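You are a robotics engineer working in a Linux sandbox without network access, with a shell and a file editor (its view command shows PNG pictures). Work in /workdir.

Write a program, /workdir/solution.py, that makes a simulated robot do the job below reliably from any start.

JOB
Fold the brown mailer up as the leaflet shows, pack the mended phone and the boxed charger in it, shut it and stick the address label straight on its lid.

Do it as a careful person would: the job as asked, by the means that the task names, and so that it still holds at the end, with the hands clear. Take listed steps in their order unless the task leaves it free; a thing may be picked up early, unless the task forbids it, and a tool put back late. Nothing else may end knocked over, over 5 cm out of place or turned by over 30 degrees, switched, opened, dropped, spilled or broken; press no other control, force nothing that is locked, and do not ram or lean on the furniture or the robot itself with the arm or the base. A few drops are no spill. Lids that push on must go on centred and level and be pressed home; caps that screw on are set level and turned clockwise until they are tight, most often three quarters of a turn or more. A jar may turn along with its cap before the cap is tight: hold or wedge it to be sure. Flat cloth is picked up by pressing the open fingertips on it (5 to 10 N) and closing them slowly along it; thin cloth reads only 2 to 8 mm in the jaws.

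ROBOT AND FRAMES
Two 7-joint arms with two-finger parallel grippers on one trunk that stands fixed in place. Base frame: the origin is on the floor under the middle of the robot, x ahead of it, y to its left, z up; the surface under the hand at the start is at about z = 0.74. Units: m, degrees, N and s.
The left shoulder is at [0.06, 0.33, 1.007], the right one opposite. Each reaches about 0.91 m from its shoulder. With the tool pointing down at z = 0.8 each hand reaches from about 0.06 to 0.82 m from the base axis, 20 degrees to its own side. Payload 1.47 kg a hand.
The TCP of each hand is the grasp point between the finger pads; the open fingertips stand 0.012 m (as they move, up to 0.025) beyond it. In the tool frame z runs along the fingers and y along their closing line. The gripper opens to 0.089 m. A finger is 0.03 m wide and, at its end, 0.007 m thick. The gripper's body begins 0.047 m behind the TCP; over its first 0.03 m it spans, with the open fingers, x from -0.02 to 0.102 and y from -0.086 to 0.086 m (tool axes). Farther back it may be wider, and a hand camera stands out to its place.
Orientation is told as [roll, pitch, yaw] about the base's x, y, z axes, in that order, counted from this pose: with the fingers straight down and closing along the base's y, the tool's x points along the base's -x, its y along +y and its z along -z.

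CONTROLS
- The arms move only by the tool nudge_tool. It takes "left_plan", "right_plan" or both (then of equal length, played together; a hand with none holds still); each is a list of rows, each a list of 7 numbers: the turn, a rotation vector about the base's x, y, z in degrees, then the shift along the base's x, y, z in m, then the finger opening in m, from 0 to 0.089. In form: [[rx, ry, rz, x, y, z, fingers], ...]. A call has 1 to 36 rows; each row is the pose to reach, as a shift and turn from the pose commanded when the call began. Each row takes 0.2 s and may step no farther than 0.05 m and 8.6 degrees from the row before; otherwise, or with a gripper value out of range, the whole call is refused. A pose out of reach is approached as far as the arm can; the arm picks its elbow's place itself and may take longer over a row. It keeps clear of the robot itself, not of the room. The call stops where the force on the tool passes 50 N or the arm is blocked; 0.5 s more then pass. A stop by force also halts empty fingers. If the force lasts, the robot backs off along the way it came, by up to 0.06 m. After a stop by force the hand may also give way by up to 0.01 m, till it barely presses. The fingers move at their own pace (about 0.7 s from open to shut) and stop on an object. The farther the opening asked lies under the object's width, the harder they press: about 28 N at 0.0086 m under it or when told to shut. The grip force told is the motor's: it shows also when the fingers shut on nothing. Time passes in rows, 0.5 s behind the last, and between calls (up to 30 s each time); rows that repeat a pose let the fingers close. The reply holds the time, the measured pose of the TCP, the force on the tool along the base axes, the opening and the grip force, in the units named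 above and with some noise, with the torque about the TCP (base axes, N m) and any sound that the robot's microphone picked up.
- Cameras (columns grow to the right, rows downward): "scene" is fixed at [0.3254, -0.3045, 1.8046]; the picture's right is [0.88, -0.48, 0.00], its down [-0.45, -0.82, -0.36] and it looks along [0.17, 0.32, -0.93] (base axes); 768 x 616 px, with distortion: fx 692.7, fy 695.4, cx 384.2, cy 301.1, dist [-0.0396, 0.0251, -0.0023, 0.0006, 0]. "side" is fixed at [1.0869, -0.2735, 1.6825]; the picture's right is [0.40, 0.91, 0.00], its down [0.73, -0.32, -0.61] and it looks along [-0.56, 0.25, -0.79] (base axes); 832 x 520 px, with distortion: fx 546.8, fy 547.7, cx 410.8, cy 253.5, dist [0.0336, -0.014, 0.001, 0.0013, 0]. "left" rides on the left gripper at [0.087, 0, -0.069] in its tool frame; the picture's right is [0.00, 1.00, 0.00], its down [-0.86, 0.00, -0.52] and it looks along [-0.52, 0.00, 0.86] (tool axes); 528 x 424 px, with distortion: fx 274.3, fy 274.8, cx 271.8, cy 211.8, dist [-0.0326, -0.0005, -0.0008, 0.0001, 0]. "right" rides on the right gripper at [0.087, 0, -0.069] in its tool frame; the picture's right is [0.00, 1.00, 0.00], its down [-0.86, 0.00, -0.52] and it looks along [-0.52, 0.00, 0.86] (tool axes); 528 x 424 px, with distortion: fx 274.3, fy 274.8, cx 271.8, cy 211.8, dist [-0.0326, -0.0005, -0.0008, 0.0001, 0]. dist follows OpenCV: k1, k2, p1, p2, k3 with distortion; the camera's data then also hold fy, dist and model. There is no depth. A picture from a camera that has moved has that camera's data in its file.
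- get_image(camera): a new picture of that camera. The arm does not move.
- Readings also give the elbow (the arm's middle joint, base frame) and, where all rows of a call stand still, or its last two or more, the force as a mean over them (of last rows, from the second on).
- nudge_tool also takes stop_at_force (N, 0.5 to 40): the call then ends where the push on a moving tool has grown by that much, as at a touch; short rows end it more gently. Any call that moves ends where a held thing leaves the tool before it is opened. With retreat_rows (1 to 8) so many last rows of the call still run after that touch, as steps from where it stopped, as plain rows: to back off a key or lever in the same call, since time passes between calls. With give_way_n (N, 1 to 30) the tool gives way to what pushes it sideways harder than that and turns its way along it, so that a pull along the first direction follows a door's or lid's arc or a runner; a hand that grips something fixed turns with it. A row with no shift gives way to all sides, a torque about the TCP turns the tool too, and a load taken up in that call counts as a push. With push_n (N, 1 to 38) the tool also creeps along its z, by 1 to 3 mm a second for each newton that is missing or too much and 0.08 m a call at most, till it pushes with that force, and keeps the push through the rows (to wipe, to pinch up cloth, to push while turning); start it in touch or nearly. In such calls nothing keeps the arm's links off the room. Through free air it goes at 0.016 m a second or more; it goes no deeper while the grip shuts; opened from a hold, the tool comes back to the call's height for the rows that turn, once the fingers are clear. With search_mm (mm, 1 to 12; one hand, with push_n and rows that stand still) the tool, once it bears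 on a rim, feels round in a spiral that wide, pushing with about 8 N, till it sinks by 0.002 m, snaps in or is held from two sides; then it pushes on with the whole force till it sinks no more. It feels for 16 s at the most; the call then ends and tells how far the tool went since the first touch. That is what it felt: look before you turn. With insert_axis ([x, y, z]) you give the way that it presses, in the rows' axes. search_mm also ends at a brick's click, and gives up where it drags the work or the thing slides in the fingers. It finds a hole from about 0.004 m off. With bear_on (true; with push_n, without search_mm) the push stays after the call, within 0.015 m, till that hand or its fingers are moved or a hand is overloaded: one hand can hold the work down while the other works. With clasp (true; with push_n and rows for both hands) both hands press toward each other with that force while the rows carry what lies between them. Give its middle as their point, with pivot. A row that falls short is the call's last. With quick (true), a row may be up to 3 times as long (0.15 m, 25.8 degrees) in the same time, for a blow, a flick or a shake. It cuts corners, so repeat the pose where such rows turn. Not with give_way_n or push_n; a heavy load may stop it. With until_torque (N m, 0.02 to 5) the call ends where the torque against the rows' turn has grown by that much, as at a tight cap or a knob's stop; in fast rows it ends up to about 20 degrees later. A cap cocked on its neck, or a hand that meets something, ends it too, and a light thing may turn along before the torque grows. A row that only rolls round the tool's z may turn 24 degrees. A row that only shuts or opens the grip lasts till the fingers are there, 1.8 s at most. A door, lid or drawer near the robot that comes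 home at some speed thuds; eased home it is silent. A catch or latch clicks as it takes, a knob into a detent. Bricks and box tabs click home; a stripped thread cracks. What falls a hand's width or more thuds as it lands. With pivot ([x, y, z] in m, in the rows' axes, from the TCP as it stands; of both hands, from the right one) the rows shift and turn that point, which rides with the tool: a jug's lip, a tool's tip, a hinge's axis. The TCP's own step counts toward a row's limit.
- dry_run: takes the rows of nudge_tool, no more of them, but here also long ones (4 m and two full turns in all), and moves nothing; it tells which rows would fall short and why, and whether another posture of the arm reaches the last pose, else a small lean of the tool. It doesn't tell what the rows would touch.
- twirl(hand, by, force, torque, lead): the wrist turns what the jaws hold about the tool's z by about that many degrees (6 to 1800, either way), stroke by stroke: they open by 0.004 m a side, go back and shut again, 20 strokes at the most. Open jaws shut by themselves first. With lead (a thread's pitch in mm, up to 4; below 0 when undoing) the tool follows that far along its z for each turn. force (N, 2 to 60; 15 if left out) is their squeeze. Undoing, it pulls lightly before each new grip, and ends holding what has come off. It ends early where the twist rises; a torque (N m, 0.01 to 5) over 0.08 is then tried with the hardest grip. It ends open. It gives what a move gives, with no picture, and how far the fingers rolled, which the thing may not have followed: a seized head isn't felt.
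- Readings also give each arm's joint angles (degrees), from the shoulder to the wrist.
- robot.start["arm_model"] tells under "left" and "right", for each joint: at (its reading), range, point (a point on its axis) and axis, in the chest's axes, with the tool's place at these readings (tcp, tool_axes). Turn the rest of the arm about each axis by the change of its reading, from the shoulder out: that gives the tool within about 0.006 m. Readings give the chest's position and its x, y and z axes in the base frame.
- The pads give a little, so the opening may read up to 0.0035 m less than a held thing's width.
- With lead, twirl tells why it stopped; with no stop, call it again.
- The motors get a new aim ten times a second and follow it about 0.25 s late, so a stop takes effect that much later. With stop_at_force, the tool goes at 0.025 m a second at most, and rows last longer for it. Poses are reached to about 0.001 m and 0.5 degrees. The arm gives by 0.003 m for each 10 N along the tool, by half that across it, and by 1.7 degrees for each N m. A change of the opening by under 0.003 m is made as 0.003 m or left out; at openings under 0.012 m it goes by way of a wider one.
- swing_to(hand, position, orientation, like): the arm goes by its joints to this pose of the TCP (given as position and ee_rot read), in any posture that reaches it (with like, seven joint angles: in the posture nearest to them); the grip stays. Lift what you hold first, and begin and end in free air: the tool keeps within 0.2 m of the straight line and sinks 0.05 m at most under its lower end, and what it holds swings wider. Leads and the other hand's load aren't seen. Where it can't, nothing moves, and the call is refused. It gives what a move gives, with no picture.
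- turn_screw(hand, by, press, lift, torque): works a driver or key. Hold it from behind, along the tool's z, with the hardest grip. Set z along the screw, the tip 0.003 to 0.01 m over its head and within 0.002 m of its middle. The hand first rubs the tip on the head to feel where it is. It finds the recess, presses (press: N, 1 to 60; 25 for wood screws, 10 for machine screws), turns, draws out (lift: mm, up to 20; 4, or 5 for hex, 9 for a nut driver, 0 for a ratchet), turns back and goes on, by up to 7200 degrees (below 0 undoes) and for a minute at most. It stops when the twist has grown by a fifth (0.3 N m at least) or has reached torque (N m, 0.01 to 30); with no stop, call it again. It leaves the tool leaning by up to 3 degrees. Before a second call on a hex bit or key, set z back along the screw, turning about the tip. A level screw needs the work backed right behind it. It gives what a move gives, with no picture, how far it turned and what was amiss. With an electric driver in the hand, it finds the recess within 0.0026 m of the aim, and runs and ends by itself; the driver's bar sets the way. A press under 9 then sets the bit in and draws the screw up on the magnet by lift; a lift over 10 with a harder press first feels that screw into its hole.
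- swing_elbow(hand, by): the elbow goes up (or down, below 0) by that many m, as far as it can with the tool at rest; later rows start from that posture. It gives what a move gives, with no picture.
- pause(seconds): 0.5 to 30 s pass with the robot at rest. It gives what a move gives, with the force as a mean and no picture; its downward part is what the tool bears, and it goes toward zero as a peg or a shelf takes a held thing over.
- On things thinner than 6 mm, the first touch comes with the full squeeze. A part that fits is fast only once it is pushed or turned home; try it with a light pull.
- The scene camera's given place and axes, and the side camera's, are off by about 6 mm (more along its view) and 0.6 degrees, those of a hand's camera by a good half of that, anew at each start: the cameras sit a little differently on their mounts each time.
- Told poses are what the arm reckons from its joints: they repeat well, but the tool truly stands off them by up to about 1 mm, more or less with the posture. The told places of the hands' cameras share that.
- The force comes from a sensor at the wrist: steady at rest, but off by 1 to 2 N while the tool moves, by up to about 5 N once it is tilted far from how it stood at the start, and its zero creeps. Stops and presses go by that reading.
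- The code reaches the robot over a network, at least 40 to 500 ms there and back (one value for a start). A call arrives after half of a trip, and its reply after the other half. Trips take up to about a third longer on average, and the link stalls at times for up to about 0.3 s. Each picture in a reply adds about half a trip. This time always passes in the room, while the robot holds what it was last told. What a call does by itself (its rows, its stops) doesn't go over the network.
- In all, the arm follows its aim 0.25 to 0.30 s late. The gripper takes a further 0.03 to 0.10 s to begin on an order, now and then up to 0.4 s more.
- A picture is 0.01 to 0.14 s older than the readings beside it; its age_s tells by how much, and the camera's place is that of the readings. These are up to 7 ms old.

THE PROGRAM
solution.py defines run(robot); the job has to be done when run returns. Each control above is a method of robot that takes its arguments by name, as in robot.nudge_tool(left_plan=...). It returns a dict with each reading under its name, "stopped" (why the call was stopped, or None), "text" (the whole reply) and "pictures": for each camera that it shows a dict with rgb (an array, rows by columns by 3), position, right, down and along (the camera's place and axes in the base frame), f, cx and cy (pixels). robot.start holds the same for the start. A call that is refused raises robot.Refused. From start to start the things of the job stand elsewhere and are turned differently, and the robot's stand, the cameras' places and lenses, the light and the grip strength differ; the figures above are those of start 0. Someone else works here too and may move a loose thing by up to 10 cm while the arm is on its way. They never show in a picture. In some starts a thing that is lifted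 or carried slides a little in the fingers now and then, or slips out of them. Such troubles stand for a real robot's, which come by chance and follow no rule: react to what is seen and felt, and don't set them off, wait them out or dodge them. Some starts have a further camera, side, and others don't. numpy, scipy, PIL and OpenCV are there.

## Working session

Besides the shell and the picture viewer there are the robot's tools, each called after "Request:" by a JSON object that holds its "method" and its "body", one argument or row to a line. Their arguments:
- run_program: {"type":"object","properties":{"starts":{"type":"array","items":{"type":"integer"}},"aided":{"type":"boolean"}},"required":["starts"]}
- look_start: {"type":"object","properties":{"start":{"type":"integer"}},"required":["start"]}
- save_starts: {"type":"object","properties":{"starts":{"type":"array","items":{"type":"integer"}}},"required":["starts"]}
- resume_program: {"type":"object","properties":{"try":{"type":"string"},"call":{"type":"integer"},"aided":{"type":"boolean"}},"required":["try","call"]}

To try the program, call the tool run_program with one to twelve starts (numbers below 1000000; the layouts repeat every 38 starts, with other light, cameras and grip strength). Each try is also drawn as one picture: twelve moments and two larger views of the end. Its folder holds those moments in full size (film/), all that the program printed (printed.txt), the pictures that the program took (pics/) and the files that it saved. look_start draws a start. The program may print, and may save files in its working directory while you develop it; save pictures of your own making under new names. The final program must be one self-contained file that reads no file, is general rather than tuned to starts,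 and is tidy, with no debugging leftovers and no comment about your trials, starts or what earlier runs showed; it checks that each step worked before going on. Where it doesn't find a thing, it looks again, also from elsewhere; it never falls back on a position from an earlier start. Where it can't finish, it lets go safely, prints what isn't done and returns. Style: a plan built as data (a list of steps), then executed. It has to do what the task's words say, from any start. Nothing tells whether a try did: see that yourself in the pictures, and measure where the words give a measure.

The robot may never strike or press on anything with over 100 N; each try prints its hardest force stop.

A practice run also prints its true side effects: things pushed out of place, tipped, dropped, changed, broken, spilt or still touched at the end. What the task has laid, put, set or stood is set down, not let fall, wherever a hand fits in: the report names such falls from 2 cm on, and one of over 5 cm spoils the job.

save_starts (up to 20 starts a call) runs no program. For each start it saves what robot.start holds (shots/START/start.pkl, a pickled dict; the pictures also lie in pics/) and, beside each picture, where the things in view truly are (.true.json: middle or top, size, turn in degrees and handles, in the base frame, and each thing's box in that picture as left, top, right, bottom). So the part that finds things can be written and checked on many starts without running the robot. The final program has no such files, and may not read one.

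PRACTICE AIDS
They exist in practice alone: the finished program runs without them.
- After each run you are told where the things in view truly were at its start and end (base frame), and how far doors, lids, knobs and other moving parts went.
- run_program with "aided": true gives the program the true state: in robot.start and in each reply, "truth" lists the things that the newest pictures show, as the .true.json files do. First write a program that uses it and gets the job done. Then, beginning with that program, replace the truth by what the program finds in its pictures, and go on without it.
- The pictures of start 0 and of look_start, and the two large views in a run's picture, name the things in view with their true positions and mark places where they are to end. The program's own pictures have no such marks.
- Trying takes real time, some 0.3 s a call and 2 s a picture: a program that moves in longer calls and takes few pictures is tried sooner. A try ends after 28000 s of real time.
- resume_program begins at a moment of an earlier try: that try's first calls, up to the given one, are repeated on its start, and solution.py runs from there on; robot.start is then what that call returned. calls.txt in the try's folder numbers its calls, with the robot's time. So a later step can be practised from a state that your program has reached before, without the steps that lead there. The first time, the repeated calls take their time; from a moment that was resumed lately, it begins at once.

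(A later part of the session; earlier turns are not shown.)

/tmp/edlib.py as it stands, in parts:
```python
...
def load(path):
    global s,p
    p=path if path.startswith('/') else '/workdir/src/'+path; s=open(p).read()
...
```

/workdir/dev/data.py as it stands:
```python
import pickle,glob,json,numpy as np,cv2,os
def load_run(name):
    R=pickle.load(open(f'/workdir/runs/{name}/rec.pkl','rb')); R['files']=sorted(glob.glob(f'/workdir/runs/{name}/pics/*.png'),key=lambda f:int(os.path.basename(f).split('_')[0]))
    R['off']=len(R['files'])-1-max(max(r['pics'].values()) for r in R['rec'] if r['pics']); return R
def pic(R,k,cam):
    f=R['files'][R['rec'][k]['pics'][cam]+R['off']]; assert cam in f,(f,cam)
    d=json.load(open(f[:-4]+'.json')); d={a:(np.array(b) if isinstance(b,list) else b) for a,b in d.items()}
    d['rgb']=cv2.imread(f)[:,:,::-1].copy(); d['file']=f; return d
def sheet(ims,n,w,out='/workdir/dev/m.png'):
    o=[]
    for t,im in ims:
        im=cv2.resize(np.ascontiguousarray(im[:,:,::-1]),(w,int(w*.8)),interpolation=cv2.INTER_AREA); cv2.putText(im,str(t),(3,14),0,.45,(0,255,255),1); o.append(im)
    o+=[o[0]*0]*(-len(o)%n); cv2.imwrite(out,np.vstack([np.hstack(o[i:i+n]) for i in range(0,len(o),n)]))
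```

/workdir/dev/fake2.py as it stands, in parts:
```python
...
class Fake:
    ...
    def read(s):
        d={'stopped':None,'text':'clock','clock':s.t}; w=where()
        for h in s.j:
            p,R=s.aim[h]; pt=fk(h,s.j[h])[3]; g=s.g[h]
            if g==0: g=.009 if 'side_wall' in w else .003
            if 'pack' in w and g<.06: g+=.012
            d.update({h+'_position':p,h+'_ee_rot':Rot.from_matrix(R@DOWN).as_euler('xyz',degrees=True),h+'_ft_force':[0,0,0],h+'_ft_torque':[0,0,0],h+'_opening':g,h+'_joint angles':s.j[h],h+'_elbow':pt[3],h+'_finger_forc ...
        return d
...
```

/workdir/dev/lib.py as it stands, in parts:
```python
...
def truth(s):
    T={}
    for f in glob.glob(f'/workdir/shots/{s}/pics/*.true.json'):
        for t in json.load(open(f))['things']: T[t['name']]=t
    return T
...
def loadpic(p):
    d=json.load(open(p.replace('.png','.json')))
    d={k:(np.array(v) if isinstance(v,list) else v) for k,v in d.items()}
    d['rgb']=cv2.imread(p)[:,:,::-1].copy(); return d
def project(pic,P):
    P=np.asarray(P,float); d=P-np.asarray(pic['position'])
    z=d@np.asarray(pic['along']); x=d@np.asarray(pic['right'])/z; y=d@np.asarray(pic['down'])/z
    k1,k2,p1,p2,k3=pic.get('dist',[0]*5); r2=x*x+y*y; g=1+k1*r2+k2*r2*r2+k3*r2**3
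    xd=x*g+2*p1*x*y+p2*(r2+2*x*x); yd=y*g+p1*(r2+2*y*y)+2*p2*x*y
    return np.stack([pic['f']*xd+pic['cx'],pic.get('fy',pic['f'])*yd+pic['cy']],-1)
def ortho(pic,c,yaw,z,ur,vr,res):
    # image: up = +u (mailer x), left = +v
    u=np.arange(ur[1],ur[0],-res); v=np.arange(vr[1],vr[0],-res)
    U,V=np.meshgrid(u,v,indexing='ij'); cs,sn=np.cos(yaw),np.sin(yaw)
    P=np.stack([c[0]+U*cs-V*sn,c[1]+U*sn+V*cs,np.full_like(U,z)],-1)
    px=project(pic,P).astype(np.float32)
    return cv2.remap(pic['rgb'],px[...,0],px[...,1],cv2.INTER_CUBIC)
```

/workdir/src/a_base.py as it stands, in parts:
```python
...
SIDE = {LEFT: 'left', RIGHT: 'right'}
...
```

View /workdir/dev/m.png

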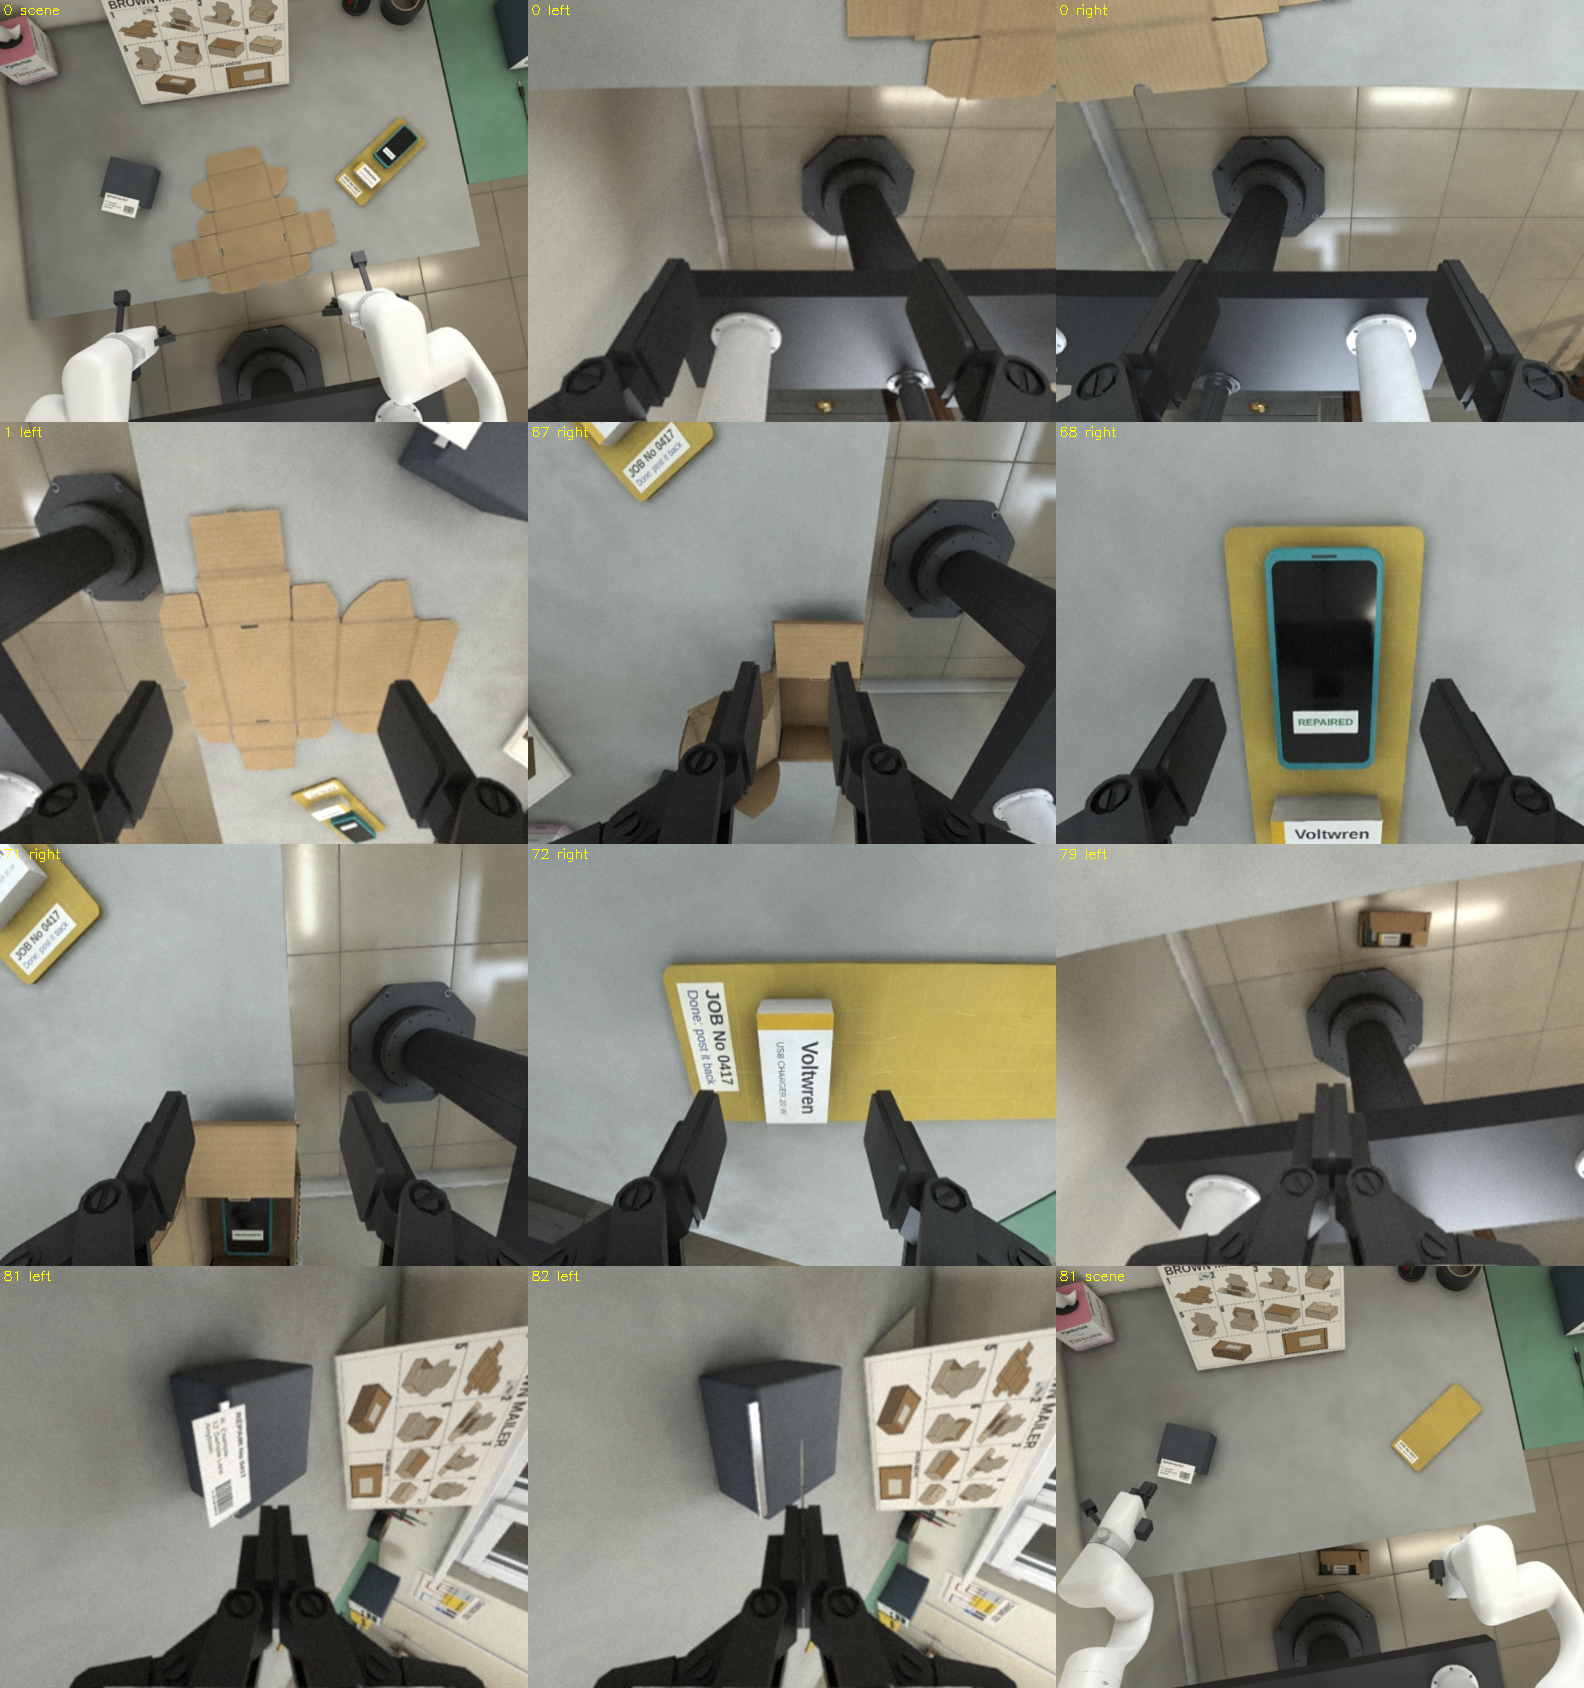

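```bash
cd /workdir; cat > /tmp/col.py <<'E'
import sys; sys.path.insert(0,'/workdir/dev')
from lib import *
import json
EDG=json.load(open('/workdir/dev/edges.json'))
def samp(p,P):
    px=project(p,P).round().astype(int); h,w=p['rgb'].shape[:2]
    ok=(px[:,0]>=0)&(px[:,0]<w)&(px[:,1]>=0)&(px[:,1]<h)
    return np.median(p['rgb'][px[ok,1],px[ok,0]],0) if ok.sum()>3 else np.full(3,np.nan)
def grid(c,yaw,ur,vr,z):
    u,v=np.meshgrid(np.linspace(*ur,9),np.linspace(*vr,9)); cs,sn=np.cos(np.radians(yaw)),np.sin(np.radians(yaw))
    return np.c_[c[0]+(u*cs-v*sn).ravel()/1e3,c[1]+(u*sn+v*cs).ravel()/1e3,np.full(81,z)]
rows=[]
for s in range(38):
    T=truth(s); p=loadpic(f'/workdir/shots/{s}/pics/000_scene.png'); m=T['brown mailer']
    card=samp(p,grid(m['centre'],m['yaw']+90,(60,250),(-60,60),.743))
    u,v=np.meshgrid(np.linspace(.5,.85,20),np.linspace(-.4,.4,30)); tab=samp(p,np.c_[u.ravel(),v.ravel(),np.full(600,.74)])
    ph=T.get('mended phone'); lb=T.get('address label')
    board=samp(p,np.r_[grid(ph['centre'],ph['yaw']+90,(-60,60),(38,46),.746),grid(ph['centre'],ph['yaw']+90,(-60,60),(-46,-38),.746)]) if ph else np.full(3,np.nan)
    u,v=np.meshgrid(np.linspace(-.1,.2,20),np.linspace(-.9,.6,30)); fl=samp(p,np.c_[u.ravel()+.1,v.ravel(),np.full(600,0)])
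    lab=samp(p,grid(lb['centre'],lb['yaw']+90,(-15,15),(-30,30),.815)) if lb else np.full(3,np.nan)
    fe=samp(p,grid(lb['centre'],lb['yaw']+90,(40,100),(-40,40),.815)) if lb else np.full(3,np.nan)
    f=lambda c:'%.2f %.2f %.2f'%tuple(c/tab)
    print(s,tab.astype(int),'card',f(card),'board',f(board),'label',f(lab),'feed',f(fe),np.round(p['position'],2))
E
python3 /tmp/col.py
```

```text
0 [122 114  98] card 1.15 1.01 0.82 board 0.80 0.86 0.63 label 1.77 1.85 2.02 feed 0.41 0.45 0.51 [ 0.33 -0.3   1.8 ]
1 [137 128 106] card 0.97 0.91 0.84 board 1.04 1.07 0.75 label 1.07 1.17 1.35 feed 0.37 0.44 0.56 [ 0.43 -0.27  1.85]
2 [152 136 105] card 1.11 1.04 0.97 board 1.05 1.00 0.64 label 1.24 1.34 1.61 feed 0.36 0.41 0.54 [ 0.45 -0.28  1.95]
3 [157 136 113] card 0.97 0.88 0.70 board 0.88 0.94 0.91 label 1.36 1.49 1.63 feed 1.50 1.65 1.82 [ 0.35 -0.24  1.79]
4 [177 153 131] card 1.05 0.99 0.84 board 1.10 1.08 0.63 label 1.23 1.35 1.47 feed 0.37 0.43 0.50 [0.43 0.02 1.81]
5 [203 174 139] card 1.08 1.00 0.88 board 1.00 0.96 0.58 label 0.41 0.45 0.50 feed 0.32 0.37 0.44 [ 0.48 -0.4   1.91]
6 [123 109  83] card 1.11 0.97 0.90 board 1.06 0.97 0.62 label 1.59 1.68 2.04 feed 0.41 0.47 0.61 [ 0.42 -0.1   1.83]
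7 [156 140 124] card 1.07 0.96 0.75 board 1.08 0.99 0.54 label 1.42 1.51 1.58 feed 0.45 0.50 0.55 [ 0.42 -0.05  1.8 ]
8 [108  97  77] card 1.06 0.99 0.90 board 1.11 1.09 0.66 label 1.42 1.59 1.87 feed 0.38 0.46 0.60 [ 0.55 -0.15  1.79]
9 [150 132 111] card 1.09 0.96 0.76 board 1.28 1.19 0.93 label 1.53 1.61 1.68 feed 0.37 0.40 0.44 [ 0.75 -0.13  1.91]
10 [156 134 118] card 1.00 0.93 0.72 board 1.12 1.05 0.58 label 1.21 1.33 1.39 feed 0.37 0.43 0.47 [ 0.36 -0.26  1.76]
11 [193 164 125] card 1.03 0.96 0.86 board 1.05 1.01 0.66 label 1.32 1.55 2.00 feed 0.43 0.49 0.62 [0.52 0.2  1.79]
12 [153 130 103] card 1.02 0.95 0.86 board 1.06 1.01 0.62 label 1.37 1.52 1.81 feed 0.38 0.45 0.57 [ 0.45 -0.35  1.95]
13 [156 132 105] card 1.06 0.97 0.82 board 1.01 0.96 0.55 label 1.35 1.46 1.66 feed 0.39 0.45 0.54 [ 0.55 -0.36  1.74]
14 [167 151 121] card 1.04 0.97 0.90 board 1.05 1.01 0.64 label 1.23 1.38 1.68 feed 0.41 0.48 0.63 [ 0.5  -0.21  1.92]
15 [153 145 130] card 1.01 0.92 0.75 board 1.00 0.94 0.52 label 1.39 1.50 1.59 feed 0.39 0.45 0.52 [ 0.54 -0.01  1.83]
16 [143 131 106] card 1.01 0.89 0.77 board 1.06 0.96 0.58 label 1.09 1.18 1.37 feed 1.43 1.54 1.84 [ 0.21 -0.17  2.14]
17 [199 148 102] card 1.01 0.97 0.88 board 1.05 1.04 0.68 label 1.28 1.52 1.82 feed 0.39 0.46 0.59 [ 0.64 -0.26  1.83]
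18 [159 154 142] card 1.03 0.90 0.70 board 1.04 0.94 0.51 label 1.15 1.18 1.21 feed 0.36 0.40 0.44 [ 0.44 -0.1   1.76]
19 [145 137 131] card 1.01 0.92 0.73 board 0.99 1.02 0.99 label 1.34 1.44 1.49 feed 0.41 0.47 0.53 [0.87 0.03 1.82]
20 [148 143 127] card 1.09 0.97 0.80 board 1.09 0.99 0.58 label 1.55 1.62 1.75 feed 1.51 1.60 1.77 [ 0.2  -0.05  1.8 ]
21 [109  98  80] card 1.30 1.10 0.87 board 1.09 0.96 0.52 label 2.25 2.32 2.55 feed 0.51 0.54 0.60 [ 0.41 -0.3   1.81]
22 [127 111  89] card 1.12 1.01 0.88 board 1.00 0.93 0.56 label 1.09 1.15 1.36 feed 0.43 0.50 0.61 [ 0.43 -0.15  1.79]
23 [141 131 106] card 1.10 0.98 0.89 board 1.03 0.95 0.59 label 1.53 1.62 1.88 feed 0.45 0.50 0.63 [0.51 0.03 1.87]
24 [164 144 119] card 0.99 0.90 0.73 board 0.91 0.93 0.73 label 1.28 1.38 1.49 feed 0.37 0.42 0.48 [ 0.53 -0.21  1.82]
25 [129 131 121] card 1.07 0.92 0.73 board 1.22 1.11 0.60 label 1.34 1.39 1.41 feed 0.36 0.40 0.44 [ 0.6  -0.18  1.83]
26 [146 131 112] card 1.07 0.98 0.80 board 1.14 1.09 0.62 label 1.43 1.56 1.69 feed 0.42 0.48 0.57 [ 0.46 -0.4   1.74]
27 [153 130 102] card 1.05 0.99 0.89 board 0.98 1.02 0.69 label 1.34 1.48 1.73 feed 0.41 0.48 0.61 [ 0.6  -0.46  1.84]
28 [144 137 123] card 1.03 0.88 0.69 board 0.92 0.86 0.59 label 1.56 1.60 1.68 feed 0.38 0.41 0.44 [ 0.37 -0.25  1.79]
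29 [134 123 101] card 1.11 0.96 0.77 board 1.09 0.98 0.55 label 1.62 1.66 1.73 feed 0.46 0.50 0.56 [0.46 0.32 1.82]
30 [165 144 126] card 1.01 0.94 0.74 board 0.91 0.94 0.60 label 1.24 1.36 1.42 feed 1.41 1.55 1.63 [ 0.26 -0.11  1.85]
31 [139 124 107] card 1.07 0.97 0.80 board 1.15 1.08 0.62 label 1.25 1.36 1.45 feed 0.35 0.40 0.47 [ 0.43 -0.33  1.76]
32 [128 120 110] card 1.09 0.97 0.79 board 0.98 0.97 0.63 label 1.32 1.40 1.44 feed 0.38 0.44 0.50 [ 0.35 -0.38  1.8 ]
33 [169 156 122] card 1.03 0.97 0.89 board 1.07 1.02 0.65 label 1.17 1.28 1.51 feed 0.38 0.44 0.57 [0.43 0.05 1.84]
34 [160 136 116] card 1.02 0.93 0.73 board 1.00 0.94 0.50 label 1.38 1.51 1.55 feed 0.39 0.44 0.48 [ 0.21 -0.39  1.86]
35 [134 121 105] card 1.05 0.94 0.80 board 1.03 0.95 0.54 label 1.71 1.82 2.02 feed 0.40 0.45 0.53 [ 0.37 -0.11  1.84]
36 [144 129 100] card 1.07 0.96 0.86 board 0.95 0.91 0.68 label 1.42 1.51 1.75 feed 0.40 0.45 0.56 [ 0.28 -0.27  1.89]
37 [168 128  93] card 1.12 1.04 0.94 board 1.16 1.11 0.71 label 1.14 1.21 1.42 feed 0.43 0.48 0.62 [ 0.49 -0.24  1.79]
```

```bash
cd /workdir; python3 - <<'E'
import sys; sys.path.insert(0,'/workdir/dev')
from data import *
ims=[(s,cv2.imread(f'/workdir/shots/{s}/pics/000_scene.png')[:,:,::-1]) for s in range(0,38,2)][:20]
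sheet(ims,5,310)
E
```

```text
(no output)
```

View /workdir/dev/m.png

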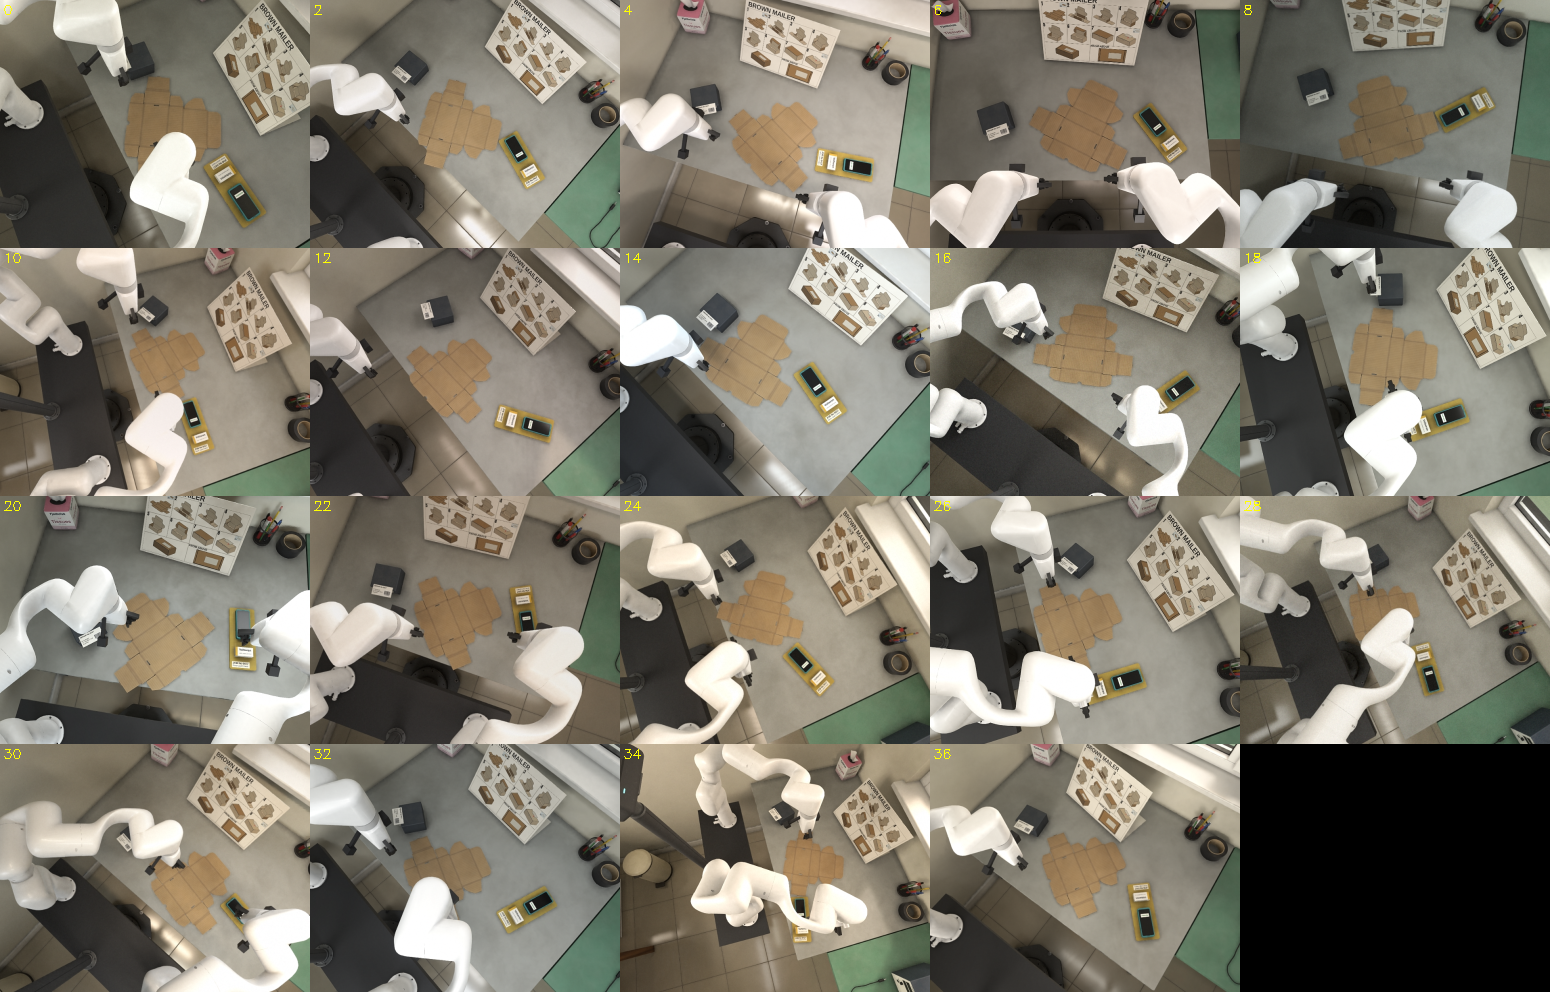

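```bash
cd /workdir; cat > src/b_shape.py <<'E'
# ---------------------------------------------------------------- the shapes of the things

CARD = 3.0
Panel = namedtuple('Panel', 'parent hinge toward corners')


def sided(hand, part):
    return f'{SIDE[hand]} {part}'


def both_sides(corners):
    return corners + [(u, -v) for u, v in corners[::-1]]


def blank_panels():
    """The panels of the flat blank: each with its parent, a point of its crease, the way it extends, and its corners."""
    panels = {
        'floor': Panel(None, (0, 0), (1, 0), both_sides([(-51.5, 93.3), (51.5, 93.3)])),
        'front wall': Panel('floor', (-51.5, 0), (-1, 0), both_sides([(-104, 3), (-112.5, 10), (-112.5, 90), (-51.5, 90)])),
        'back wall': Panel('floor', (51.5, 0), (1, 0), both_sides([(51.5, 90), (112.7, 90)])),
        'lid': Panel('back wall', (112.7, 0), (1, 0), both_sides([(112.7, 82), (212.7, 82)])),
        'tuck flap': Panel('lid', (212.7, 0), (1, 0), both_sides([(212.7, 77.5), (247, 77.5), (261, 71.5), (267, 57.5)]))}
    ear = [(54, 90), (54, 137), (96, 137), (109, 113), (110.5, 90)]
    for hand in SIDE:
        for name, parent, crease, corners in (
                ('front ear', 'front wall', 90, [(-u, v) for u, v in ear]),
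                ('back ear', 'back wall', 90, ear),
                ('outer wall', 'floor', 93.3, [(-51.5, 93.3), (-51.5, 154.3), (51.5, 154.3), (51.5, 93.3)]),
                ('wall top', sided(hand, 'outer wall'), 154.3, [(-47, 154.3), (-47, 161.2), (47, 161.2), (47, 154.3)]),
                ('inner wall', sided(hand, 'wall top'), 161.2, [(-47, 161.2), (-47, 220), (47, 220), (47, 161.2)]),
                ('lid wing', 'lid', 82, [(116, 82), (121, 103), (135, 122), (157, 135), (188, 135), (205, 82)])):
            panels[sided(hand, name)] = Panel(parent, (0, hand * crease), (0, hand), [(u, hand * v) for u, v in corners])
    return panels


PANELS = blank_panels()
E
cat > /tmp/o.py <<'E'
import sys; sys.path.insert(0,'/workdir/dev')
from data import *; import lib
exec(open('/workdir/src/a_base.py').read()); exec(open('/workdir/src/b_shape.py').read())
R=load_run('084_start50'); out=[]
for k,c,du,dv in ((1,'left',0,0),):
    p=pic(R,k,c); m=R['rec'][0]['truth']['brown mailer']
    im=np.ascontiguousarray(lib.ortho(p,m['centre'],np.radians(m['yaw']+90),.743,(-.13,.285),(-.1,.24),.0003)[:,:,::-1])
    for P in PANELS.values():
        q=np.array([((240-v-dv)/.3,(285-u-du)/.3) for u,v in P.corners]); cv2.polylines(im,[(q*16).astype(np.int32)],True,(255,0,0),1,cv2.LINE_AA,4)
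    out.append(im)
cv2.imwrite('/workdir/dev/m.png',np.hstack(out))
E
python3 /tmp/o.py
```

```text
(no output)
```

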